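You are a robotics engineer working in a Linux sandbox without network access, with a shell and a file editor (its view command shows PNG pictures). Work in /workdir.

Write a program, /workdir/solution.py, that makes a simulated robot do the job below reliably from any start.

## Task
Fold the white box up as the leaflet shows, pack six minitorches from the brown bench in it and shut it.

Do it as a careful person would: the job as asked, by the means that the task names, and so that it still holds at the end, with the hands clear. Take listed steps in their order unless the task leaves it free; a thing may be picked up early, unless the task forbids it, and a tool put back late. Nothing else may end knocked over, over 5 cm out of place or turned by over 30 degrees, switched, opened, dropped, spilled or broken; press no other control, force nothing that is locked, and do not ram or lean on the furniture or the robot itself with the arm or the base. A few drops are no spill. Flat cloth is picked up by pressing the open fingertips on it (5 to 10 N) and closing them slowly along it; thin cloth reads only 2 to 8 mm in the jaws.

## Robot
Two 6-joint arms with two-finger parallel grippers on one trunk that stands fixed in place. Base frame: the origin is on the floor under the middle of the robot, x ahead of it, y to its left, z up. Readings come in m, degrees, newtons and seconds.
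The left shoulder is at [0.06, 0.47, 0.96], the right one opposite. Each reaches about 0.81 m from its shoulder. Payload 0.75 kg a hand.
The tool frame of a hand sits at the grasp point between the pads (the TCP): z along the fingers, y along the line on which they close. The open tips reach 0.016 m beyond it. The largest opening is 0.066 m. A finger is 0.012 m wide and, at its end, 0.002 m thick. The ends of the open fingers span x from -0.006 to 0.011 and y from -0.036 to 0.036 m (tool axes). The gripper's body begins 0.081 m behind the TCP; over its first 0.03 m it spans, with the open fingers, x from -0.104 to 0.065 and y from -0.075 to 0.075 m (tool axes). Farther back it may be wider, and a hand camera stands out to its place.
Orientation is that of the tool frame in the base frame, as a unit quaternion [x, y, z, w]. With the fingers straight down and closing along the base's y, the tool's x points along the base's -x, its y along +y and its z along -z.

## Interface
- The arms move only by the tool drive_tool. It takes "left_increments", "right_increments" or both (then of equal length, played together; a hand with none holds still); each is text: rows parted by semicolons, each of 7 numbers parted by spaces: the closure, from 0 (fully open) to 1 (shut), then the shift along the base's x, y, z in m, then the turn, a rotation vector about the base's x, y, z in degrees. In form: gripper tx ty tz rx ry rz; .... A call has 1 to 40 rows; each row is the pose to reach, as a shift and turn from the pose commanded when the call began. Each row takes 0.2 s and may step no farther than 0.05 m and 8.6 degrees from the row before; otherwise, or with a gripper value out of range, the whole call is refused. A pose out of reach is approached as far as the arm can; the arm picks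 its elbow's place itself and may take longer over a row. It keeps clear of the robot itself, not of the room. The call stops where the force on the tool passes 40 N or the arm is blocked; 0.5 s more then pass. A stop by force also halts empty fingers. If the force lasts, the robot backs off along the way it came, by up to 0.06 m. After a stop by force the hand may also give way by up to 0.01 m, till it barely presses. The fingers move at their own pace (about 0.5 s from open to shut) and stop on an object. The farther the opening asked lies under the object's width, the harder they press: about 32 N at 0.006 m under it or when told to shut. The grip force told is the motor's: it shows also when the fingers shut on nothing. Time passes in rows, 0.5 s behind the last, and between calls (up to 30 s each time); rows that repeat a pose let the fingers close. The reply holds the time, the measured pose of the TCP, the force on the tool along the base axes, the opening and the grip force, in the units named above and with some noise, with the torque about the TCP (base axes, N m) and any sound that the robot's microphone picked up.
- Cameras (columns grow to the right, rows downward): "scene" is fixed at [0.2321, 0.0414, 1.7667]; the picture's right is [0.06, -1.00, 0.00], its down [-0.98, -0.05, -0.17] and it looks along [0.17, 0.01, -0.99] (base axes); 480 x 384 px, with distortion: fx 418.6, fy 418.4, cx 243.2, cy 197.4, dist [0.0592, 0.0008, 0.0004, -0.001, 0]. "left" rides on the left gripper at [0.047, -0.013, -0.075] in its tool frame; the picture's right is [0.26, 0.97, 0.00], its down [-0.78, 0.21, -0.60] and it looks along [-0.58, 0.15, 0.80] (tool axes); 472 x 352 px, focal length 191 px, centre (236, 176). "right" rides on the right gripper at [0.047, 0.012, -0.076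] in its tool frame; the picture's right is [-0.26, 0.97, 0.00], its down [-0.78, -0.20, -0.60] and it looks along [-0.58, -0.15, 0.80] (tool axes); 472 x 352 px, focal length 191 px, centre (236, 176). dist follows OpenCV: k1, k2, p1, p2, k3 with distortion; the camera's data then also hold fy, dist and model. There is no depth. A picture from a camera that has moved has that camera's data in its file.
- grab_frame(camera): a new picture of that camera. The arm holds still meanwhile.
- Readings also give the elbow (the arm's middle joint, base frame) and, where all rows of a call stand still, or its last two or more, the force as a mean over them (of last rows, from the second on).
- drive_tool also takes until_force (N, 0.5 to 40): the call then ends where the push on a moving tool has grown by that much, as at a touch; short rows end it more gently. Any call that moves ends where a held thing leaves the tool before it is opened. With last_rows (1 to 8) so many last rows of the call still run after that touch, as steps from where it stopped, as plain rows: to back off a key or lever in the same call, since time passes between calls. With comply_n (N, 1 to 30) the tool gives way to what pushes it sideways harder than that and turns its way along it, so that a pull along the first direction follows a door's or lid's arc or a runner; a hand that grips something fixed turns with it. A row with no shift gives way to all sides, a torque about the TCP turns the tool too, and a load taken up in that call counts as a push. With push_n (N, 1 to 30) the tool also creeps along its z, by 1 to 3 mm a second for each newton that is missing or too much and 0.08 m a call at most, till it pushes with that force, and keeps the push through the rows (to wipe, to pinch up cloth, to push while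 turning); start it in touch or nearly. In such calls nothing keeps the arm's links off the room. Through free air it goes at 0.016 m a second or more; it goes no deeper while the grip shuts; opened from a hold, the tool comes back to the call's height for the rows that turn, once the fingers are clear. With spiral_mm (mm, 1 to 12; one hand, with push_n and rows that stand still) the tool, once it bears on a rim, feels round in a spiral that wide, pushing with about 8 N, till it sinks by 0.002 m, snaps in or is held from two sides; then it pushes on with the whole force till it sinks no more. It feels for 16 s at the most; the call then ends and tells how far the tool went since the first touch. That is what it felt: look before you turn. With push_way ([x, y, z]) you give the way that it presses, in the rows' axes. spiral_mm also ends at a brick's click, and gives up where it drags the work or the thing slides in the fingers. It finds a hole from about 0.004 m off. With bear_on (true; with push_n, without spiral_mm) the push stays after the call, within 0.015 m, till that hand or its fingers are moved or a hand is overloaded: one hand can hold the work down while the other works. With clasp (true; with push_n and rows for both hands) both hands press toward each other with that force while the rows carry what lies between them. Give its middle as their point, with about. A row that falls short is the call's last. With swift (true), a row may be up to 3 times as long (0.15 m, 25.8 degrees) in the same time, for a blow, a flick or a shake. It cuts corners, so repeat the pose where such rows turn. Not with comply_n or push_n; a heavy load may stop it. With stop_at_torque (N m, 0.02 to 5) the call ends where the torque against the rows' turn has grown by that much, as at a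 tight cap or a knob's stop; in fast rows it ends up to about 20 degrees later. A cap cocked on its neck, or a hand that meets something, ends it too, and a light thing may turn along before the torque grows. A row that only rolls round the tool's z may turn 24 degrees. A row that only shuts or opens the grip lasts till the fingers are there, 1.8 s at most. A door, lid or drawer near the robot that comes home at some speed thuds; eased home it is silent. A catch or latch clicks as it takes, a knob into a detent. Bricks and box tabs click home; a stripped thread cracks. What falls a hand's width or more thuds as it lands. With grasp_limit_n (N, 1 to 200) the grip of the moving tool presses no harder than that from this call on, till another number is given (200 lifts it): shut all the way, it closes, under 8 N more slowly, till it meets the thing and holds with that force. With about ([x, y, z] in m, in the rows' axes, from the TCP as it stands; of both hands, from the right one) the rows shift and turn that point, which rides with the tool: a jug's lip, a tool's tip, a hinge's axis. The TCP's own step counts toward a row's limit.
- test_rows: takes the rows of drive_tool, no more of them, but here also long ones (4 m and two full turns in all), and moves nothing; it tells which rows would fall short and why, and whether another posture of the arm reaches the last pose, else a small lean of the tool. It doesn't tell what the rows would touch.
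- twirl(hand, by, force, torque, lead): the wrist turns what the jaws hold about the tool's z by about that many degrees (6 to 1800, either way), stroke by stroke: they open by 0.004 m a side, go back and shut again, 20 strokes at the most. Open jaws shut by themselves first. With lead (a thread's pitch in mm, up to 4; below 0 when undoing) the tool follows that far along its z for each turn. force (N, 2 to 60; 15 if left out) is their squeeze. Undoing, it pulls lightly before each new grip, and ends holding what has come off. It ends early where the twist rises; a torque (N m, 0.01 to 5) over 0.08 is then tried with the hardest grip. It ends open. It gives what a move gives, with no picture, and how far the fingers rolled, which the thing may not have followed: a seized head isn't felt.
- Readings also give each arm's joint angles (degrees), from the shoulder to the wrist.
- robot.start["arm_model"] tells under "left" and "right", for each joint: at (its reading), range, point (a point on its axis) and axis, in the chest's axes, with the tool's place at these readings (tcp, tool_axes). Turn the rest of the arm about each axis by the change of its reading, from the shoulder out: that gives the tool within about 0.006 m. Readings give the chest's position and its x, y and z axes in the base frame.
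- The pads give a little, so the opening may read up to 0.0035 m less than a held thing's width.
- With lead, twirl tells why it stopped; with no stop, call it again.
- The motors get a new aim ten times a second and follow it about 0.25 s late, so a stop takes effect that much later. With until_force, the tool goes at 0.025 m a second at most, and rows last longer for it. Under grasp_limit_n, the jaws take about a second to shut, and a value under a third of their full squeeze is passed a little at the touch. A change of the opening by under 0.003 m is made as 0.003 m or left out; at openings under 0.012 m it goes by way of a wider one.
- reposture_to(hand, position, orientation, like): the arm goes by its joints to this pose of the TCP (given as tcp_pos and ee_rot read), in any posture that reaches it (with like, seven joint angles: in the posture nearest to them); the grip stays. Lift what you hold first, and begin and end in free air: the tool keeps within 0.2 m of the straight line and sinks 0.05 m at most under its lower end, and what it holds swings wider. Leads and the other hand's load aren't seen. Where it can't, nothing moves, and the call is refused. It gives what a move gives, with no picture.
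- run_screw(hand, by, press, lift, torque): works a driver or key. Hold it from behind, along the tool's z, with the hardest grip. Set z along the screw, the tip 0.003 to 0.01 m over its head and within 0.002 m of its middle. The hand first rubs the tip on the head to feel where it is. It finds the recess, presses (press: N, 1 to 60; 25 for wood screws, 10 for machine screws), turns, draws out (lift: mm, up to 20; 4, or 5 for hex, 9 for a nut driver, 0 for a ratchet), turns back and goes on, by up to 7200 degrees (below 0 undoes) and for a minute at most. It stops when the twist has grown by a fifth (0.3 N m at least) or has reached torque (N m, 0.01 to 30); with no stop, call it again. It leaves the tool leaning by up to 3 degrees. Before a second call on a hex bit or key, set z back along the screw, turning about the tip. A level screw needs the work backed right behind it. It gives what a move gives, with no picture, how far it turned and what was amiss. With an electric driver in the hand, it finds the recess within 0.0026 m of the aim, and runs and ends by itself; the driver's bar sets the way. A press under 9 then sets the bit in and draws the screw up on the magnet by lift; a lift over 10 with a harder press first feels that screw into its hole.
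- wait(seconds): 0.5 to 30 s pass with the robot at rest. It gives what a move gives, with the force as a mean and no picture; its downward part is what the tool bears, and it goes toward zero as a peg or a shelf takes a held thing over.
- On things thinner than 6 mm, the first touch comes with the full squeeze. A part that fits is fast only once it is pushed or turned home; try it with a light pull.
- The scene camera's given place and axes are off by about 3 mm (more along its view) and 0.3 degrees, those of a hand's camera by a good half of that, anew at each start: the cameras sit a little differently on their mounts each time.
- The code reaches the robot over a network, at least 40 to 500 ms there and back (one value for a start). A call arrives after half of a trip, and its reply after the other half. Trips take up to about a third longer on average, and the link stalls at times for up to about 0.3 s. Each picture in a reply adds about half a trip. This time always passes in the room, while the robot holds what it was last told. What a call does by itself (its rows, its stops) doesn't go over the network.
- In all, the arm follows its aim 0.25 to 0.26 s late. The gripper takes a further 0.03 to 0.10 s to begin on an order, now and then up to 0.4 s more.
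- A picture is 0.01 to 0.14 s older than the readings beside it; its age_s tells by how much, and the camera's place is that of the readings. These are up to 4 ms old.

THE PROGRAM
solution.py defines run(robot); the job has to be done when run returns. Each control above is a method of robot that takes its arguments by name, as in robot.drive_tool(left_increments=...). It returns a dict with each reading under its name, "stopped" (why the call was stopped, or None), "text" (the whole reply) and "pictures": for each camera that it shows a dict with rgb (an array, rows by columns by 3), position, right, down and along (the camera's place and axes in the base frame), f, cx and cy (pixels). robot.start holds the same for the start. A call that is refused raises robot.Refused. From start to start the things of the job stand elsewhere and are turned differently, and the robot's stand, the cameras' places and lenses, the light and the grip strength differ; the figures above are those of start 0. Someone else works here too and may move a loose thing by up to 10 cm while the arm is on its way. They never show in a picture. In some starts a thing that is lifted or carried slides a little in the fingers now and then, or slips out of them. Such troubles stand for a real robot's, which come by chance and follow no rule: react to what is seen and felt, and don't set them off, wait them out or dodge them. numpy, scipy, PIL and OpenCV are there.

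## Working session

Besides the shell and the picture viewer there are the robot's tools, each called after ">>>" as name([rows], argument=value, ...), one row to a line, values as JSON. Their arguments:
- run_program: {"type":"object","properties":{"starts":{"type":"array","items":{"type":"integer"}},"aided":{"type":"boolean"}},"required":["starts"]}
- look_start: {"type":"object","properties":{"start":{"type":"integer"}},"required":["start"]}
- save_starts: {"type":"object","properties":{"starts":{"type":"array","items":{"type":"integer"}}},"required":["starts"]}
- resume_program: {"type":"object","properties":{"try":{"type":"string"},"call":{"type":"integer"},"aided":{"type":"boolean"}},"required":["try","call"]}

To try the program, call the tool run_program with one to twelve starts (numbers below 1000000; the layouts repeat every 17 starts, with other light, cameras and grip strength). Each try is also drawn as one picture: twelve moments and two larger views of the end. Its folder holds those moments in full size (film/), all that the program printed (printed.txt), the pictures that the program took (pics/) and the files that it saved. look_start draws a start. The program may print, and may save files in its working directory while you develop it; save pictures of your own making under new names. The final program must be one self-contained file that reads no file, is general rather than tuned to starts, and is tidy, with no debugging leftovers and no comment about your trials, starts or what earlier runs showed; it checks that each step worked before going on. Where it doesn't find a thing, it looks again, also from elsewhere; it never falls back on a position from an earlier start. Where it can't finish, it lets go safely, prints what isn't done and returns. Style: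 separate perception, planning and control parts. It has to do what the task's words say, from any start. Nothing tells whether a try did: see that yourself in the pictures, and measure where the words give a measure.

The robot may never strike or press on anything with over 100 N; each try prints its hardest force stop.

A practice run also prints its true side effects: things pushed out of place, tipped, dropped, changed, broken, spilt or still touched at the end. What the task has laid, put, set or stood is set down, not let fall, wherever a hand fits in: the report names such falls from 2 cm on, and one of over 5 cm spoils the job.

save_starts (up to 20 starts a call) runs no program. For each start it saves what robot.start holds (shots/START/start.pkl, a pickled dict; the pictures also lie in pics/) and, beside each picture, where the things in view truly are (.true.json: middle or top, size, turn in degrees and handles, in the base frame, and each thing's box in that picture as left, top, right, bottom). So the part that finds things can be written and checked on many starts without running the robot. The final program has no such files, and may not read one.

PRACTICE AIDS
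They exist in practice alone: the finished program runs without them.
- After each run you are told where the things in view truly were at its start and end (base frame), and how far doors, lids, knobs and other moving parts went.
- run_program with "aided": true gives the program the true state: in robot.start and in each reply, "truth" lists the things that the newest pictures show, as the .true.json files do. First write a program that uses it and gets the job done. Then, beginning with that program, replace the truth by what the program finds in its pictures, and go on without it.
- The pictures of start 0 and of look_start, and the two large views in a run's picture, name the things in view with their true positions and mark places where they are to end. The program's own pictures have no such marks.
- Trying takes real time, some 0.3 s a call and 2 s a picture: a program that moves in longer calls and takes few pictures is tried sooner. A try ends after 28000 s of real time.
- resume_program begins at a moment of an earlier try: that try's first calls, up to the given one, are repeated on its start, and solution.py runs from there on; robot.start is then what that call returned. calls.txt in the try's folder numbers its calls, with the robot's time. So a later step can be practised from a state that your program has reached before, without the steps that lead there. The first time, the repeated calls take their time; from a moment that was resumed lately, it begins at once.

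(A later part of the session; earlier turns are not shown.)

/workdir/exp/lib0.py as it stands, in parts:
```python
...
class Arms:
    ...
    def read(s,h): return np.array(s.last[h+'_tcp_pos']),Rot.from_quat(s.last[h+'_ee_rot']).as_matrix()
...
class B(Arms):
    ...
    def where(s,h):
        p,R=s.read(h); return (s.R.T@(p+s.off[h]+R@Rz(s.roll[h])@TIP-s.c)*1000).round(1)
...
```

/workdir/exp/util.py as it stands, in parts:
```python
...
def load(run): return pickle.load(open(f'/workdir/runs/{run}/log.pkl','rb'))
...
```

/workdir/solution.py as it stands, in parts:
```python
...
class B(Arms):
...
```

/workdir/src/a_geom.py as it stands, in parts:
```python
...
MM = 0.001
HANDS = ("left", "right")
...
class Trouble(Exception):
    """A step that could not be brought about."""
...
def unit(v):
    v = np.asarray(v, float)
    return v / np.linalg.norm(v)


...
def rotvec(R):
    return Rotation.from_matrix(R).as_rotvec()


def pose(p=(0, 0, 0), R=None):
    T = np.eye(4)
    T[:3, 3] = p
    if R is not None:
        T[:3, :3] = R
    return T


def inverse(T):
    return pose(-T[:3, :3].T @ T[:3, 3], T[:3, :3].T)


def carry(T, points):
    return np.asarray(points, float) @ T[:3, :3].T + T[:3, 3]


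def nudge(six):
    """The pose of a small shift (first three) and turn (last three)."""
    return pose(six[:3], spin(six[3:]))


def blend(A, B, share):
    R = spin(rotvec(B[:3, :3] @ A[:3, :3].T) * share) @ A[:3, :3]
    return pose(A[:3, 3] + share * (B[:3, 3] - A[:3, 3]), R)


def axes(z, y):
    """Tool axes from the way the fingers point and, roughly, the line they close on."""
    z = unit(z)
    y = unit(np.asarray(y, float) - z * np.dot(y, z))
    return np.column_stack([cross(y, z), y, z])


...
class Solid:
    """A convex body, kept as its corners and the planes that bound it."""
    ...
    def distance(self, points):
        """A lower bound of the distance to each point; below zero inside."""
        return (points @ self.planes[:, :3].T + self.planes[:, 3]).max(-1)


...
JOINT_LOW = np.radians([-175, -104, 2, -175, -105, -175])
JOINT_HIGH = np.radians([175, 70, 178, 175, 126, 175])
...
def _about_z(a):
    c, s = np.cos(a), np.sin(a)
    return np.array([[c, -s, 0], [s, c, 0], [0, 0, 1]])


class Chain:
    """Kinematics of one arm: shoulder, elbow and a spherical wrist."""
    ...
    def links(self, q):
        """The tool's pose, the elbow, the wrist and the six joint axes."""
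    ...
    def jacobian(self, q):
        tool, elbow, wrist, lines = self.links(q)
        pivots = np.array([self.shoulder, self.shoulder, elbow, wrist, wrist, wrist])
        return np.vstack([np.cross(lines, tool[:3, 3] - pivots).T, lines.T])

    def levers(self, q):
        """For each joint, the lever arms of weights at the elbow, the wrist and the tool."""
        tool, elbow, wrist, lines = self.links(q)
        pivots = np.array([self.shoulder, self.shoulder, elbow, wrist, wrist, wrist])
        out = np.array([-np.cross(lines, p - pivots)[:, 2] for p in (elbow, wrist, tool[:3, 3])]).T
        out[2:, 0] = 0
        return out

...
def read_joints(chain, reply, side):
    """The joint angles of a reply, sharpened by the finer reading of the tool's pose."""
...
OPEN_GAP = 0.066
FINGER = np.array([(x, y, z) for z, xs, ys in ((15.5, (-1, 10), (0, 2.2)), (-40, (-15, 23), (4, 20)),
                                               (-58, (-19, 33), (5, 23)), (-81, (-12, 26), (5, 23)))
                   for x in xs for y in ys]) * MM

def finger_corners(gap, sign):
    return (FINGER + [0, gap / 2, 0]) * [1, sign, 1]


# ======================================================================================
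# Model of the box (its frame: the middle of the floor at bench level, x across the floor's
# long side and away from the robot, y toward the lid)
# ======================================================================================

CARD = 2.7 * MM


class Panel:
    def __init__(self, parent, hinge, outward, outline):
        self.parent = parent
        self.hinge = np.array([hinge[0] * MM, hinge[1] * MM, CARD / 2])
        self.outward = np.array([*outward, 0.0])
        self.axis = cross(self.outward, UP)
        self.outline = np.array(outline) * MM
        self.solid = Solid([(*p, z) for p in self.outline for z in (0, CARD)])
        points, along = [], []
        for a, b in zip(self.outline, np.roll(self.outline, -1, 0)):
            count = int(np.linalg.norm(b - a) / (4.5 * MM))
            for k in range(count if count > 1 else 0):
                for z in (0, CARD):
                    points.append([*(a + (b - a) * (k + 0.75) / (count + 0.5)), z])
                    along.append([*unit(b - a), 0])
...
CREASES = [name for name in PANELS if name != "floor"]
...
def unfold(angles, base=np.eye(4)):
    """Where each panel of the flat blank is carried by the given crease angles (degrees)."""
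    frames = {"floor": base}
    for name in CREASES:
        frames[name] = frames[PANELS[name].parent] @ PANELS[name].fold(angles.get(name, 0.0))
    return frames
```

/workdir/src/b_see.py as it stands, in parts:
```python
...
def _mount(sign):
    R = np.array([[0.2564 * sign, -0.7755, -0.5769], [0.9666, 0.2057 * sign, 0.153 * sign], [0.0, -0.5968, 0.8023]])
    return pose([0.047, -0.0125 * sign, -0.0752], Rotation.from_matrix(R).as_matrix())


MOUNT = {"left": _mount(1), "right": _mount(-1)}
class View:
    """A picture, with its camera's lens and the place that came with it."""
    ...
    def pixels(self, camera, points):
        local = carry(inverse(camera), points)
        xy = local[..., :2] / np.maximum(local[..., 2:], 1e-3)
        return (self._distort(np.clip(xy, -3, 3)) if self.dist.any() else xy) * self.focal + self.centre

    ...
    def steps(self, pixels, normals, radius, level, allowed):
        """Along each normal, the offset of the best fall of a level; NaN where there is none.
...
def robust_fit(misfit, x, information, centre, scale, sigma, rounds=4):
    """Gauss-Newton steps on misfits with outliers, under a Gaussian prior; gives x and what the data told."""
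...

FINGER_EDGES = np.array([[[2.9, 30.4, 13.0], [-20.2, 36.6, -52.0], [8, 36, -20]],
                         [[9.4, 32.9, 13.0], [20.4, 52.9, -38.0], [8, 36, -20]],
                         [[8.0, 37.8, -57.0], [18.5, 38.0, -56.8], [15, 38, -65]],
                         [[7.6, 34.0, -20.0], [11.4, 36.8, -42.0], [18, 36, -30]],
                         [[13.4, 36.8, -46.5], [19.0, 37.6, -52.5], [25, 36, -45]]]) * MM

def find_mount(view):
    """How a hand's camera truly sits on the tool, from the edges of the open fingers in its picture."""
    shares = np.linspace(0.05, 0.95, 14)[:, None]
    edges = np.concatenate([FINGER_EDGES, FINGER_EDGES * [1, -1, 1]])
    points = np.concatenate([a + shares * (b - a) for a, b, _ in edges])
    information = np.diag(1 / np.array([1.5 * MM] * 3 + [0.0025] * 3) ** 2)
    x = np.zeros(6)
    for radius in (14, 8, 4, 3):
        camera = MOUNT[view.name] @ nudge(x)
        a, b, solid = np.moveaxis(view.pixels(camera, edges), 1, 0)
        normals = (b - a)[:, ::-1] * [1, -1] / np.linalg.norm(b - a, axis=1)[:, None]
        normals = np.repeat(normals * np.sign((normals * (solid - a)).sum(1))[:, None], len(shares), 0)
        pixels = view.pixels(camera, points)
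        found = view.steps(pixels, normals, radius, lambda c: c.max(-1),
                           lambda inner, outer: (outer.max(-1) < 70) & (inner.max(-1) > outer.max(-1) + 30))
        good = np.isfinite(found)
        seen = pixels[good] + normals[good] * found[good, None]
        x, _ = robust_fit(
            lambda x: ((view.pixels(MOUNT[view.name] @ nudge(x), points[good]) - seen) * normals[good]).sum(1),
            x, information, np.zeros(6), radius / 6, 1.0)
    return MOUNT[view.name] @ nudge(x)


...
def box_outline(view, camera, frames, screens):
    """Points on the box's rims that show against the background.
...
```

View /workdir/v/a.png

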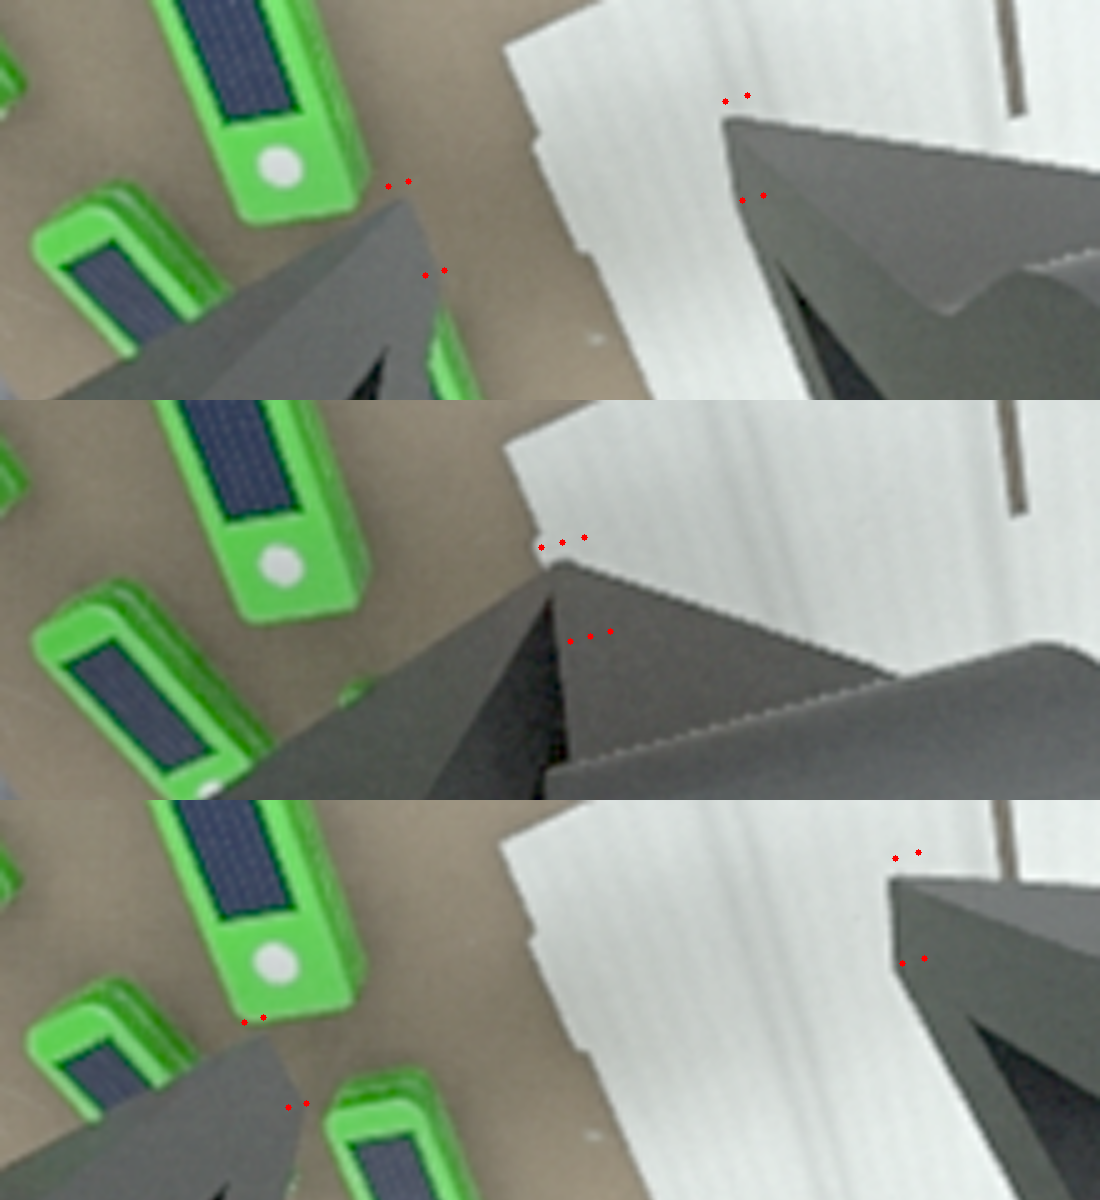

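```bash
cd /workdir; cat > /tmp/t4.py <<'EOF'
import sys,pickle,time
exec(open('/workdir/src/a_geom.py').read()+open('/workdir/src/b_see.py').read())
from scipy.optimize import least_squares
np.set_printoptions(precision=2,suppress=True,linewidth=200)
D=[]
for i in range(17):
    st=pickle.load(open(f'/workdir/shots/{i}/start.pkl','rb'))
    for k,cam in enumerate(HANDS): D.append((2*i+k,View(cam,st['pictures'][cam]),0.0661))
L=pickle.load(open(f'/workdir/runs/004_start0/log.pkl','rb'))
S=[(L[i-1][2]['right_finger_gap'],View('right',r['pictures']['right'])) for i,(n,k,r) in enumerate(L) if n=='grab_frame' and k['camera']=='right'][-3:]
D+=[(1,S[0][1],S[0][0])]*6+[(1,S[2][1],S[2][0])]*3
E=np.concatenate([FINGER_EDGES,[[[-0.5*MM,33*MM,15.5*MM],[7*MM,33*MM,15.5*MM],[4*MM,33*MM,0]]]])
E=np.concatenate([E,E*[1,-1,1]]);seg=E[:,:2].copy();seg0=seg.copy();sgn=np.sign(seg[:,0,1]);ns=seg.size
X=np.array([np.r_[(T:=inverse(MOUNT[v.name])@find_mount(v))[:3,3],rotvec(T[:3,:3])] for _,v,_ in D[:34]])
al=np.linspace(.05,.95,14)
for rad in(4,3,3):
    M=[]
    for i,(m,v,gap) in enumerate(D):
        cam=MOUNT[v.name]@nudge(X[m])
        for k in range(len(seg)):
            if gap<.06 and k%6 not in(0,5): continue
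            sh=np.array([0,sgn[k]*(gap-.0661)/2,0]);aa=al if k%6!=5 else al[3:-3]
            P=seg[k,0]+aa[:,None]*(seg[k,1]-seg[k,0])+sh;px=v.pixels(cam,P);n=unit((px[-1]-px[0])[::-1]*[1,-1]);n*=np.sign(n@(v.pixels(cam,E[k,2]+sh)-px[3]))
            f=v.steps(px,np.tile(n,(len(px),1)),rad,lambda c:c.max(-1),lambda i,o:(o.max(-1)<70)&(i.max(-1)>o.max(-1)+30))
            M+=[(i,k,aa[j],sh[1],*(px[j]+n*f[j]),*n) for j in range(len(px)) if np.isfinite(f[j])]
    M=np.array(M);I=M[:,0].astype(int);K=M[:,1].astype(int);idx=[np.where(I==i)[0] for i in range(len(D))]
    def f(z):
        sg=z[:ns].reshape(seg.shape);X=z[ns:].reshape(34,6)
        P=sg[K,0]+M[:,2:3]*(sg[K,1]-sg[K,0]);P[:,1]+=M[:,3];r=np.zeros(len(M))
        for i,(m,v,gap) in enumerate(D):
            j=idx[i];r[j]=((v.pixels(MOUNT[v.name]@nudge(X[m]),P[j])-M[j,4:6])*M[j,6:8]).sum(1)
        d=sg-seg0;u=seg0[:,1]-seg0[:,0];u/=np.linalg.norm(u,axis=1)[:,None]
        return np.r_[r,d.ravel()/.02,(d*u[:,None]).sum(2).ravel()/.0005,(X/[.005,.005,.005,.008,.008,.008]).ravel()]
    z=least_squares(f,np.r_[seg.ravel(),X.ravel()],loss='soft_l1',f_scale=.3,x_scale=.001,max_nfev=10).x
    seg=z[:ns].reshape(seg.shape);X=z[ns:].reshape(34,6);r=f(z)[:len(M)];print(rad,len(M),np.median(abs(r)),[(int((K==k).sum()),float(round(np.median(abs(r[K==k])),2))) for k in range(len(seg))],np.median(abs(r[I==34])))
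for a,b in zip(seg[:6],seg[6:]): print((a*1000).round(1).tolist(),(b*1000).round(1).tolist())
for i in range(4): print((MOUNT[HANDS[i%2]]@nudge(X[i]))[:3,3]*1000)
for k in(0,1): print(np.mean([(MOUNT[HANDS[k]]@nudge(x))[:3,3]*1000 for x in X[k::2]],0))
EOF
python3 /tmp/t4.py
```

```text
4 5067 0.12392166961931828 [(583, 0.18), (508, 0.18), (435, 0.1), (224, 0.13), (515, 0.11), (330, 0.27), (563, 0.12), (475, 0.16), (433, 0.08), (256, 0.11), (518, 0.07), (227, 0.16)] 0.9362693218840195
3 5165 0.10243666354903391 [(594, 0.13), (513, 0.11), (478, 0.11), (231, 0.14), (515, 0.1), (336, 0.11), (574, 0.1), (463, 0.13), (451, 0.07), (267, 0.1), (516, 0.06), (227, 0.12)] 0.10307763442949669
3 5202 0.09888635155752792 [(593, 0.12), (513, 0.12), (484, 0.1), (239, 0.12), (514, 0.1), (336, 0.11), (575, 0.11), (462, 0.13), (460, 0.09), (288, 0.09), (513, 0.06), (225, 0.1)] 0.09560127773578156
[[-2.6, 33.5, 15.2], [-25.8, 39.8, -49.7]] [[-3.2, -33.6, 15.5], [-26.0, -39.8, -49.6]]
[[7.5, 38.3, 14.7], [18.6, 57.8, -36.5]] [[7.8, -37.5, 14.5], [18.1, -59.0, -36.1]]
[[7.9, 41.0, -55.4], [18.4, 41.2, -55.3]] [[7.9, -41.1, -55.3], [18.4, -41.4, -55.1]]
[[5.3, 37.2, -20.0], [8.7, 40.7, -42.0]] [[3.5, -40.0, -19.9], [8.9, -40.2, -42.0]]
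[[12.9, 40.4, -46.5], [18.5, 41.5, -52.4]] [[12.9, -40.4, -46.5], [18.5, -41.2, -52.5]]
[[-0.5, 33.3, 16.5], [7.0, 33.4, 16.7]] [[-0.5, -33.4, 17.3], [7.0, -33.5, 17.6]]
[ 46.27 -12.99 -74.71]
[ 46.61  12.33 -76.05]
[ 45.33 -12.9  -75.1 ]
[ 46.82  11.8  -75.21]
[ 47.1  -12.83 -74.74]
[ 47.17  12.95 -75.76]
```

```bash
cd /workdir; python3 - <<'EOF'
import re
s=open('src/a_geom.py').read()
a=s.index('FINGER = np.array'); b=s.index('def finger_corners')
s=s[:a]+'''FINGER = np.array([(x, y, z) for z, xs, ys in ((16, (-2.6, 7.4), (0.2, 2.2)), (-36, (-21, 19), (5, 23)),
                                               (-55, (-27, 30), (7, 26)), (-81, (-20, 26), (7, 26)))
                   for x in xs for y in ys]) * MM
TIP = np.array([2.4, 0, 16]) * MM


'''+s[b:]
open('src/a_geom.py','w').write(s)
s=open('src/b_see.py').read()
a=s.index('FINGER_EDGES = '); b=s.index('def find_mount')
s=s[:a]+'''# Edges of an open finger in the tool's frame: the two ends, and a point on the solid side.
FINGER_EDGES = np.array([[[-2.9, 33.55, 15.3], [-25.9, 39.8, -49.65], [4, 37, -20]],
                         [[7.65, 37.9, 14.6], [18.35, 58.4, -36.3], [4, 37, -20]],
                         [[7.9, 41.05, -55.35], [18.4, 41.3, -55.2], [15, 41, -65]],
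                         [[12.9, 40.4, -46.5], [18.5, 41.35, -52.45], [25, 40, -45]],
                         [[1.0, 33.35, 16.9], [5.5, 33.45, 17.1], [3, 33, 0]]]) * MM


'''+s[b:]
s=s.replace("return pose([0.047, -0.0125 * sign, -0.0752]","return pose([0.047, -0.0128 * sign, -0.0752]")
s+='''

class Belief:
    """One Gaussian estimate of the box's pose and creases, the arms' errors and the scene camera's error."""

    def __init__(self, chains):
        self.chains = chains
        self.mounts = dict(MOUNT)
        spread = {"box": [0.02, 0.02, 0.1], "creases": [1e-4] * len(CREASES),
                  "scene": [3 * MM, 3 * MM, 6 * MM, 0.005, 0.005, 0.005]}
        for side in HANDS:
            spread[side + " joints"] = np.radians([0.7, 0.7, 0.7, 1.5, 2, 3.5])
            spread[side + " flex"] = np.radians([0.4, 0.6, 0.8, 0.8])
            spread[side + " hand"] = [0.5 * MM] * 3 + [0.002] * 3
            spread[side + " local"] = [0.6 * MM] * 3 + [0.002] * 3
        ends = np.cumsum([len(v) for v in spread.values()])
        self.at = {name: np.arange(end - len(v), end) for (name, v), end in zip(spread.items(), ends)}
        self.x = np.zeros(ends[-1])
        self.cov = np.diag(np.concatenate(list(spread.values())) ** 2)
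        self.seen_from = {side: None for side in HANDS}

    # ---- what is believed

    def box(self, x=None):
        px, py, yaw = self.x[self.at["box"]] if x is None else x
        return pose([px, py, BENCH], _about_z(yaw))

    def angles(self):
        return dict(zip(CREASES, np.degrees(self.x[self.at["creases"]])))

    def angle(self, name):
        return self.angles()[name]

    def doubt(self, name):
        k = self.at["creases"][CREASES.index(name)]
        return np.degrees(np.sqrt(self.cov[k, k]))

    def frames(self):
        return unfold(self.angles(), self.box())

    def _hand_errors(self, side, q):
        """How the state bears on the error of a tool's pose, in the tool's own axes."""
        chain = self.chains[side]
        J = np.kron(np.eye(2), chain.tool(q)[:3, :3].T) @ chain.jacobian(q)
        H = np.zeros((6, len(self.x)))
        H[:, self.at[side + " joints"]] = J
        H[:, self.at[side + " flex"]] = (J * chain.levers(q).sum(1))[:, 1:5]
        H[:, self.at[side + " hand"]] = np.eye(6)
        H[:, self.at[side + " local"]] = np.eye(6)
        return H

    def tool(self, side, q):
        """Where the tool truly is when the joints read q."""
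        return self.chains[side].tool(q) @ nudge(self._hand_errors(side, q) @ self.x)

    def joints(self, side, T):
        """What the joints must read for the tool to be truly at T; None if it is too far."""
        chain = self.chains[side]
        q = chain.joints(T)
        for _ in range(2):
            if q is not None:
                q = chain.joints(T @ inverse(nudge(self._hand_errors(side, q) @ self.x)))
        return q

    # ---- what changes it

    def _reset(self, k, value, sigma):
        self.cov[k, :] = self.cov[:, k] = 0
        self.x[k], self.cov[k, k] = value, sigma ** 2

    def place_box(self, x, y, yaw, sigma=0.01):
        for k, value, s in zip(self.at["box"], (x, y, yaw), (sigma, sigma, sigma / 0.15)):
            self._reset(k, value, s)

    def loosen_box(self, sigma):
        k = self.at["box"]
        self.cov[k, k] += np.array([sigma, sigma, sigma / 0.12]) ** 2

    def expect(self, name, degrees, sigma):
        self._reset(self.at["creases"][CREASES.index(name)], np.radians(degrees), np.radians(sigma))

    def _camera(self, view, q):
        """The camera's pose as a function of six error terms, and how the state bears on those."""
        if view.name == "scene":
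            H = np.zeros((6, len(self.x)))
            H[:, self.at["scene"]] = np.eye(6)
            return (lambda e: view.told @ nudge(e)), H
        read = self.chains[view.name].tool(q[view.name])
        return (lambda e: read @ nudge(e) @ self.mounts[view.name]), self._hand_errors(view.name, q[view.name])

    def camera(self, view, q):
        place, H = self._camera(view, q)
        return place(H @ self.x)

    def _forget_local(self, side, q):
        if self.seen_from[side] is not None:
            keep = np.exp(-np.abs(q - self.seen_from[side]).sum() / 1.5)
            k = self.at[side + " local"]
            self.x[k] *= keep
            self.cov[k, :] *= keep
            self.cov[:, k] *= keep
            self.cov[k, k] += (1 - keep ** 2) * np.array([0.6 * MM] * 3 + [0.002] * 3) ** 2
        self.seen_from[side] = q

    def screens(self, q, gaps):
        """The solids of both hands and forearms, where they are believed to be."""
        return [body for side in HANDS for body in arm_bodies(self.chains[side], q[side], self.tool(side, q[side]), gaps[side])]

    def observe(self, view, q, gaps, radii=(10, 6, 3, 3)):
        """Fit the box's outline in a picture and learn from it; gives the share of the outline that was found."""
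        if view.name != "scene":
            self._forget_local(view.name, q[view.name])
        place, H = self._camera(view, q)
        loose = [k for k, name in enumerate(CREASES) if self.doubt(name) > 0.02]
        H = np.vstack([H, np.eye(len(self.x))[np.r_[self.at["box"], self.at["creases"][loose]]]])
        centre, spread = H @ self.x, H @ self.cov @ H.T
        information = np.linalg.inv(spread)
        screens = [b for b in self.screens(q, gaps) if b[0].distance(carry(inverse(b[1]), place(centre[:6])[:3, 3])) > 0]
        angles = self.angles()

        def frames_at(z):
            return unfold({**angles, **{CREASES[k]: np.degrees(a) for k, a in zip(loose, z[9:])}}, self.box(z[6:9]))

        z = centre.copy()
        for radius in radii:
            owner, flat, pixels, normals = box_outline(view, place(z[:6]), frames_at(z), screens)
            found = view.steps(pixels, normals, radius, lambda c: c[..., 2], card_on_bench)
            good = np.isfinite(found)
            if good.sum() < 12:
                return 0.0
            owner, flat, normals, seen = owner[good], flat[good], normals[good], (pixels + normals * found[:, None])[good]

            def misfit(z):
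                T = np.array(list(frames_at(z).values()))[owner]
                points = np.einsum("nij,nj->ni", T[:, :3, :3], flat) + T[:, :3, 3]
                return ((view.pixels(place(z[:6]), points) - seen) * normals).sum(1)

            z, told = robust_fit(misfit, z, information, centre, radius / 6, 1.0, rounds=3)
        gain = self.cov @ H.T @ information
        self.x = self.x + gain @ (z - centre)
        self.cov = self.cov - gain @ (spread - np.linalg.inv(told + information)) @ gain.T
        self.cov = (self.cov + self.cov.T) / 2
        return float((np.abs(misfit(z)) < 0.8).sum() / len(good))
'''
open('src/b_see.py','w').write(s)
s=open('src/a_geom.py').read()
s=s.replace('''UP = np''','''BENCH = 0.74
UP = np''',1)
s=s.replace('''    return (FINGER + [0, gap / 2, 0]) * [1, sign, 1]
''','''    return (FINGER + [0, gap / 2, 0]) * [1, sign, 1]


def _block(xs, ys, zs):
    return Solid(np.array([(x, y, z) for x in xs for y in ys for z in zs]) * MM)


FINGERS = {sign: Solid(finger_corners(0, sign)) for sign in (1, -1)}
RAIL = _block((-26, 30), (-77, 77), (-112, -79))
MOTOR = _block((-30, 30), (-30, 30), (-215, -112))
BULGE = _block((-106, -30), (-25, 25), (-150, -92))
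CAMERA = _block((40, 68), (-28, 28), (-105, -72))
FOREARM = _block((-28, 28), (-28, 28), (-20, 320))


def hand_bodies(tool, gap):
    fingers = [(FINGERS[sign], tool @ pose([0, sign * gap / 2, 0])) for sign in (1, -1)]
    return fingers + [(solid, tool) for solid in (RAIL, MOTOR, BULGE, CAMERA)]


def arm_bodies(chain, q, tool, gap):
    _, elbow, wrist, lines = chain.links(q)
    return hand_bodies(tool, gap) + [(FOREARM, pose(elbow, axes(wrist - elbow, lines[2]))),
                                     (FOREARM, pose(chain.shoulder, axes(elbow - chain.shoulder, lines[2])))]
''')
open('src/a_geom.py','w').write(s)
EOF
cat > src/c_ctl.py <<'EOF'


# ======================================================================================
# Control
# ======================================================================================

def servo_lag(chain, q):
    """By how much each joint's command must lead it: against its weight, and against its friction."""
    lever = chain.levers(q)
    sag = [0, 0.04 + lever[1] @ [0.22, -1.69, -1.18], -0.42, -2.2 * lever[3, 2], 0.05 - 1.8 * lever[4, 2], 0.05]
    rub = [0.22, 0.16 + 0.48 * abs(lever[1].sum()), 0.2 + 0.38 * abs(lever[2].sum()), 0.12, 0.1, 0.28]
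    return np.radians(sag), np.radians(rub)


class Arm:
    """What has been asked of one arm: the joint readings wanted, and the command that should bring them."""

    def __init__(self, side, start):
        self.side = side
        self.chain = Chain(side, start)
        self.q = read_joints(self.chain, start, side)
        self.gap = start[side + "_finger_gap"]
        self.asked_gap = OPEN_GAP
        self.restart(self.chain.tool(self.q))

    def restart(self, command):
        self.command = command
        self.goal = self.q.copy()
        self.slide = np.zeros(6)
        self.trim = np.zeros(6)

    def lead(self, q):
        """The pose to command next, so that the joints come to read q."""
        self.slide = np.clip(self.slide + (q - self.goal) / np.radians(0.04), -1, 1)
        self.goal = q
        sag, rub = servo_lag(self.chain, q)
        return self.chain.tool(q + sag + rub * self.slide + self.trim)

    def correct(self):
        """Lean the command against the error that is left."""
        error = self.goal - self.q
        off = np.abs(error) > np.radians([0.06, 0.06, 0.08, 0.15, 0.15, 0.4])
        back = off & (np.sign(error) != np.sign(self.slide))
        self.trim += np.where(back, 0.6, 0.9) * error * off
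        self.slide = np.where(back, 0.7 * np.sign(error), self.slide)


class Rig:
    """The robot with its belief: moves in true poses and takes pictures."""

    def __init__(self, robot):
        self.robot = robot
        self.reply = robot.start
        self.arms = {side: Arm(side, robot.start) for side in HANDS}
        self.belief = Belief({side: arm.chain for side, arm in self.arms.items()})

    def _take(self, reply):
        self.reply = reply
        for side, arm in self.arms.items():
            arm.q = read_joints(arm.chain, reply, side)
            arm.gap = reply[side + "_finger_gap"]

    def q(self):
        return {side: arm.q for side, arm in self.arms.items()}

    def gaps(self):
        return {side: arm.gap for side, arm in self.arms.items()}

    def tool(self, side):
        return self.belief.tool(side, self.arms[side].q)

    def aimed(self, side):
        return self.belief.tool(side, self.arms[side].goal)

    def wait(self, seconds):
        self._take(self.robot.wait(seconds=seconds))

    def picture(self, camera):
        return View(camera, self.robot.grab_frame(camera=camera)["pictures"][camera])

    def look(self, camera, **how):
        return self.belief.observe(self.picture(camera), self.q(), self.gaps(), **how)

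    def anchor(self, side, T):
        """Go by the joints to a read pose, which makes the arm's command known."""
        arm = self.arms[side]
        self._take(self.robot.reposture_to(hand=side, position=T[:3, 3].tolist(),
                                           orientation=Rotation.from_matrix(T[:3, :3]).as_quat().tolist()))
        arm.restart(T)

    def play(self, tracks, **options):
        """Run rows of (joint readings, gap), given for one hand or for both."""
        count = max(len(track) for track in tracks.values())
        for first in range(0, count, 40):
            rows = {}
            for side, track in tracks.items():
                arm = self.arms[side]
                origin, lines = arm.command, []
                for k in range(first, min(first + 40, count)):
                    q, arm.asked_gap = track[min(k, len(track) - 1)]
                    arm.command = arm.lead(q)
                    row = [1 - np.clip(arm.asked_gap / OPEN_GAP, 0, 1), *(arm.command[:3, 3] - origin[:3, 3]),
                           *np.degrees(rotvec(arm.command[:3, :3] @ origin[:3, :3].T))]
                    lines.append(" ".join("%.6f" % v for v in row))
                rows[side + "_increments"] = ";".join(lines)
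            self._take(self.robot.drive_tool(**rows, **options))
            if self.reply["stopped"] or "out of reach" in self.reply["text"]:
                raise Trouble("a move was cut short: %s" % (self.reply["stopped"] or "out of reach"))

    def solve(self, side, T):
        q = self.belief.joints(side, T)
        if q is None or (q < JOINT_LOW + 0.03).any() or (q > JOINT_HIGH - 0.015).any():
            raise Trouble("the %s hand cannot reach %s (%s)" % (side, np.round(T[:3, 3], 3), None if q is None else np.degrees(q).round()))
        return q

    def track(self, side, stations, step, swing):
        """Rows that lead the fingertips in straight lines through stations, each a pose or (pose, gap)."""
        arm = self.arms[side]
        here, gap, rows = self.aimed(side) @ pose(TIP), arm.asked_gap, []
        for station in stations:
            T, new_gap = station if isinstance(station, tuple) else (station, gap)
            T = T @ pose(TIP)
            count = int(np.ceil(max(np.linalg.norm(T[:3, 3] - here[:3, 3]) / step, 1e-3,
                                    np.degrees(np.linalg.norm(rotvec(T[:3, :3] @ here[:3, :3].T))) / swing)))
            for k in range(1, count + 1):
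                rows.append((self.solve(side, blend(here, T, k / count) @ pose(-TIP)), gap + (new_gap - gap) * k / count))
            here, gap = T, new_gap
        return rows

    def move(self, step=0.02, swing=5.0, hold=0, **stations):
        tracks = {side: self.track(side, way, step, swing) for side, way in stations.items()}
        self.play({side: rows + rows[-1:] * hold for side, rows in tracks.items()})

    def grip(self, side, gap, hold=2, **options):
        self.play({side: [(self.arms[side].goal, gap)] * hold}, **options)

    def error(self, side):
        return carry(self.tool(side), TIP) - carry(self.aimed(side), TIP)

    def settle(self, *sides, within=0.7 * MM, tries=4):
        """In free air, bring the fingertips to where they are aimed."""
        for _ in range(tries):
            off = [side for side in sides if np.linalg.norm(self.error(side)) > within]
            if not off:
                return
            for side in off:
                self.arms[side].correct()
            self.play({side: [(self.arms[side].goal, self.arms[side].asked_gap)] for side in off})

    def swing_to(self, gap=None, **poses):
        """Go by straight lines in joint space."""
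        tracks = {}
        for side, T in poses.items():
            arm = self.arms[side]
            q = self.solve(side, T)
            path = [arm.chain.tool(arm.goal + (q - arm.goal) * k / 12) for k in range(13)]
            pace = max(max(np.linalg.norm(b[:3, 3] - a[:3, 3]) / 0.033,
                           np.linalg.norm(rotvec(b[:3, :3] @ a[:3, :3].T)) / np.radians(6.5)) for a, b in zip(path, path[1:]))
            count = int(np.ceil(12 * pace + 1e-3))
            shares = np.r_[np.arange(1, count) / count, 1 - 0.3 / count, 1]
            tracks[side] = [(arm.goal + (q - arm.goal) * s, arm.asked_gap if gap is None else gap) for s in shares]
            arm.trim = np.zeros(6)
        self.play(tracks)
EOF
cat > exp/dev.py <<'EOF'

import pickle
np.set_printoptions(precision=1,suppress=True,linewidth=200)
NAMES={'left side':'near side','right side':'far side','left back ear':'near back ear','left front ear':'near front ear','right back ear':'far back ear','right front ear':'far front ear','back wall':'back','front wall':'front','wall top':'ridge','inner wall':'inner','lid':'lid','lid flap':'flap','left lid wing':'near wing','right lid wing':'far wing'}
def short(n): return ''.join(w[0] for w in n.split()).upper() if ' ' in n else n
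class Rec:
    def __init__(s,robot):
        s.r=robot; s.start=robot.start; s.log=[('start',{},robot.start)]; s.Refused=robot.Refused; s.truth={}; s.tbox=None; s.fresh=set(); s.eat(robot.start)
    def eat(s,r):
        s.fresh=set()
        for t in r.get('truth',[]):
            if t['name']=='white box': s.tbox=t
            elif t['name'].startswith('white box') and 'now' in t: s.truth[NAMES[t['name'][10:]]]=t['now']; s.fresh.add(NAMES[t['name'][10:]])
    def __getattr__(s,n):
        f=getattr(s.r,n)
        def g(**k):
            r=f(**k); s.log.append((n,k,r)); s.eat(r)
            for key in r:
                if any(w in key for w in('sound','heard','micro')): print('   SOUND',key,r[key])
            return r
        return g
    def note(s,*a): s.log.append(('note',{},a))
    def ncalls(s): return sum(1 for l in s.log if l[0] not in('note','start'))
    def save(s): pickle.dump(s.log,open('log.pkl','wb'))
def say(rig,tag,*sides):
    r=rig.robot; Bi=inverse(rig.belief.box()); o=[]
    for h in sides: o.append('%s%s e%s F%s'%(h[0],carry(Bi@rig.tool(h),TIP)*1000,Bi[:3,:3]@rig.error(h)*1000,np.round(rig.reply[h+'_wrist_force']).astype(int)))
    b=r.tbox
    print('#%d'%r.ncalls(),tag,*o,'|','%d %d %d %d y%d t%d'%(*np.round(np.array(b['centre'])*1000),0,b['yaw'],b['tilt']) if b else '',' '.join('%s%s%.0f'%(short(n),'=' if n in r.fresh else '~',a) for n,a in r.truth.items() if abs(a)>.5))
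def at(rig,p,z=(0,0,-1),y=(0,1,0),tip=None):
    R=axes(z,y); tip=TIP if tip is None else np.array(tip)*MM
    return rig.belief.box()@pose(np.array(p)*MM-R@tip,R)
def snap(rig,cam,**k):
    v=rig.picture(cam); rig.robot.note('belief',cam,rig.belief.x.copy(),rig.belief.cov.copy(),rig.q(),rig.gaps(),dict(rig.belief.mounts)); return v
def see(rig,cam,**k):
    v=snap(rig,cam); s=rig.belief.observe(v,rig.q(),rig.gaps(),**k); b=rig.belief.x[:3]
    print('  see',cam,'%.2f'%s,b[:2]*1000,'%.1f'%np.degrees(b[2]),' '.join('%s%.0f(%.0f)'%(short(n),a,rig.belief.doubt(n)) for n,a in rig.belief.angles().items() if abs(a)>.5)); return s
PARK={h:pose([0.26,0.52*s,1.05],axes([0,0,-1],[0,1,0])) for h,s in(('left',1),('right',-1))}
def begin(robot):
    rig=Rig(robot); B=rig.belief
    for h in HANDS: B.mounts[h]=find_mount(View(h,robot.start['pictures'][h]))
    b=robot.tbox; B.place_box(*b['centre'][:2],np.radians(b['yaw']),0.003)
    for h in HANDS: rig.anchor(h,PARK[h])
    see(rig,'scene',radii=(6,3,3))
    return rig
def run(robot):
    r=Rec(robot)
    try: main(r)
    except Trouble as e: print('TROUBLE',e)
    finally: r.save()
EOF
cat > exp/e5.py <<'EOF'
def main(robot):
    rig=begin(robot); B=rig.belief
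    X=(-1,0,0); dn=(0,0,-1); zr=(0,0.8,-1)
    rig.swing_to(right=at(rig,(-20,-60,110),zr,X)); see(rig,'right',radii=(25,16,10,6,3,3))
    rig.swing_to(left=at(rig,(-120,120,110),dn,(0,1,0))); see(rig,'left',radii=(25,16,10,6,3,3))
    rig.move(right=[(at(rig,(20,-65,30),zr,X),0.04)],left=[at(rig,(-160,50,40),dn,X)]); say(rig,'hover',*HANDS)
    rig.settle(*HANDS); say(rig,'settled',*HANDS); see(rig,'left'); see(rig,'right')
    for z in (8,5,3,1,-1,-3): rig.move(right=[at(rig,(20,-65,z),zr,X)],step=.005); say(rig,f'z{z}','right')
    lean=(0.4,0,-1)
    rig.move(left=[(at(rig,(-157,40,8),lean,X),0)],step=.01); rig.settle('left'); say(rig,'low','left')
    for z in (4,2,1,0): rig.move(left=[at(rig,(-156,40,z),lean,X)],step=.005); say(rig,f'z{z}','left')
    for x,z in ((-152,.5),(-149,.5),(-146,.5),(-144,1),(-143,4),(-142,8),(-140,13),(-135,20),(-125,25),(-115,28),(-108,30)):
        rig.move(left=[at(rig,(x,40,z),lean,X)],step=.004); say(rig,f'{x},{z}','left')
    snap(rig,'right')
    for x in (-105,-95,-85,-75):
        rig.move(left=[at(rig,(x,40,30 if x<-80 else 22),lean,X)],step=.008); say(rig,f'{x}','left')
        rig.move(left=[at(rig,(-150,40,30),lean,X)],step=.015); say(rig,'back','left')
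        rig.wait(5); say(rig,'wait')
    rig.wait(30); say(rig,'wait')
    snap(rig,'right');snap(rig,'left');snap(rig,'scene')
EOF
cat > mk.sh <<'EOF'
#!/bin/sh
cd /workdir; cat src/[a-d]_*.py exp/dev.py exp/$1.py > solution.py; python3 -m py_compile solution.py
EOF
chmod +x mk.sh; ./mk.sh e5
cat > out.sh <<'EOF'
#!/bin/sh
cat $(ls -d /workdir/runs/*/ | tail -1)printed.txt
EOF
chmod +x out.sh
```

```text
(no output)
```

>>> run_program(starts=[0], aided=true)

```text
start 0: the program ran to its end; ended at 30 s after 20 calls; force stops 0; side effects: sample box is still touched; picture: runs/008_start0/film.png
truly, at the start (base frame, m): white box middle [0.453, 0.084, 0.741], turned 4.0 degrees; minitorch middle [0.413, -0.22, 0.749], turned 10.0 degrees; white box inside top [0.453, 0.086, 0.743], turned 4.0 degrees; minitorch middle [0.619, -0.194, 0.749], turned 16.0 degrees; minitorch middle [0.356, -0.164, 0.749], turned -7.0 degrees; minitorch middle [0.314, -0.24, 0.749], turned 4.0 degrees; minitorch middle [0.605, -0.136, 0.749], turned -3.0 degrees; minitorch middle [0.457, -0.165, 0.749], turned -4.0 degrees; white box left side middle [0.328, 0.075, 0.741], turned to 0.0 degrees (shut 90.0, open 0.0); white box left back ear middle [0.32, 0.184, 0.741], turned to 0.0 degrees (shut 90.0, open 0.0); white box left front ear middle [0.336, -0.038, 0.741], turned to -0.0 degrees (shut 90.0, open 0.0); white box back wall middle [0.445, 0.194, 0.741], turned to -0.0 degrees (shut 90.0, open 0.0); white box front wall middle [0.462, -0.026, 0.741], turned to -0.0 degrees (shut 90.0, open 0.0); white box left lid wing middle [0.321, 0.294, 0.741], turned to 0.0 degrees (shut 90.0, open 0.0); white box wall top middle [0.464, -0.054, 0.741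], turned to -0.0 degrees (shut 90.0, open 0.0); white box inner wall middle [0.466, -0.081, 0.741], turned to -0.0 degrees (shut 90.0, open 0.0)
truly, at the end (base frame, m): white box middle [0.454, 0.086, 0.741], turned 5.0 degrees; minitorch middle [0.413, -0.22, 0.749], turned 10.0 degrees; white box inside top [0.454, 0.088, 0.743], turned 5.0 degrees; minitorch middle [0.619, -0.194, 0.749], turned 16.0 degrees; minitorch middle [0.356, -0.164, 0.749], turned -7.0 degrees; minitorch middle [0.314, -0.24, 0.749], turned 4.0 degrees; minitorch middle [0.605, -0.136, 0.749], turned -3.0 degrees; minitorch middle [0.457, -0.165, 0.749], turned -4.0 degrees; white box front wall middle [0.463, -0.025, 0.741], turned to 0.0 degrees (shut 90.0, open 0.0); white box wall top middle [0.465, -0.052, 0.742], turned to -0.0 degrees (shut 90.0, open 0.0); white box left side middle [0.329, 0.076, 0.741], turned to 0.0 degrees (shut 90.0, open 0.0); white box left back ear middle [0.321, 0.186, 0.742], turned to 0.0 degrees (shut 90.0, open 0.0); white box inner wall middle [0.467, -0.079, 0.742], turned to -0.0 degrees (shut 90.0, open 0.0); white box right front ear middle [0.588, -0.016, 0.742], turned to 0.0 degrees (shut 90.0, open 0.0); white box right side middle [0.58, 0.096, 0.741], turned to 0.0 degrees (shut 90.0, open 0.0); white box left front ear middle [0.338, -0.036, 0.741], turned to 0.0 degrees (shut 90.0, open 0.0)
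truly, parts that move: white box left side turns from 90 (shut) to 0 (open) degrees: 0 at the start, 0 to 0 on the way, 0 at the end; white box left back ear turns from 90 (shut) to 0 (open) degrees: 0 at the start, 0 to 0 on the way, 0 at the end; white box left front ear turns from 90 (shut) to 0 (open) degrees: -0 at the start, -0 to -0 on the way, 0 at the end; white box back wall turns from 90 (shut) to 0 (open) degrees: -0 at the start, -0 to -0 on the way, -0 at the end; white box front wall turns from 90 (shut) to 0 (open) degrees: -0 at the start, -0 to -0 on the way, 0 at the end; white box left lid wing turns from 90 (shut) to 0 (open) degrees: 0 at the start, 0 to 0 on the way, 0 at the end; white box wall top turns from 90 (shut) to 0 (open) degrees: -0 at the start, -0 to -0 on the way, -0 at the end; white box inner wall turns from 90 (shut) to 0 (open) degrees: -0 at the start, -0 to -0 on the way, -0 at the end
  see scene 0.96 [452.9  83.9] 4.1 
  see right 0.98 [452.8  83.6] 4.1 
  see left 0.92 [453.3  84. ] 4.0 
#8 hover l[-159.6   51.3   40.2] e[0.4 1.3 0.2] F[-5  8  3] r[ 18.7 -65.7  30.2] e[-1.3 -0.7  0.2] F[-12  -9   4] | 453 84 741 0 y4 t0 
#12 settled l[-160.5   50.7   39.9] e[-0.5  0.7 -0.1] F[ 6 -8 -5] r[ 20.  -65.6  28.8] e[-0.  -0.6 -1.2] F[14 12 -5] | 453 84 741 0 y4 t0 
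  see left 0.83 [453.6  84. ] 4.0 
  see right 1.00 [453.7  84.1] 4.0 
#15 z8 r[ 20.2 -65.7   7.6] e[ 0.2 -0.7 -0.4] F[-12 -10   5] | 453 84 741 0 y4 t0 
#16 z5 r[ 21.7 -64.5   6.8] e[1.7 0.5 1.8] F[-14 -11   8] | 453 84 741 0 y4 t0 
#17 z3 r[ 22.1 -64.    6.7] e[2.1 1.  3.7] F[-13 -11   8] | 453 85 741 0 y4 t0 
#18 z1 r[ 22.8 -63.7   6.6] e[2.8 1.3 5.6] F[-8 -6  8] | 454 85 741 0 y4 t0 
#19 z-1 r[ 23.2 -63.1   6.8] e[3.2 1.9 7.8] F[-4 -3  8] | 454 86 741 0 y4 t0 
#20 z-3 r[ 23.5 -62.9   6.7] e[3.5 2.1 9.7] F[-6 -6  8] | 454 86 741 0 y5 t0 
TROUBLE the left hand cannot reach [0.3 0.1 0.8] ([ 64.  30. 110. -28.  38. 178.])
```

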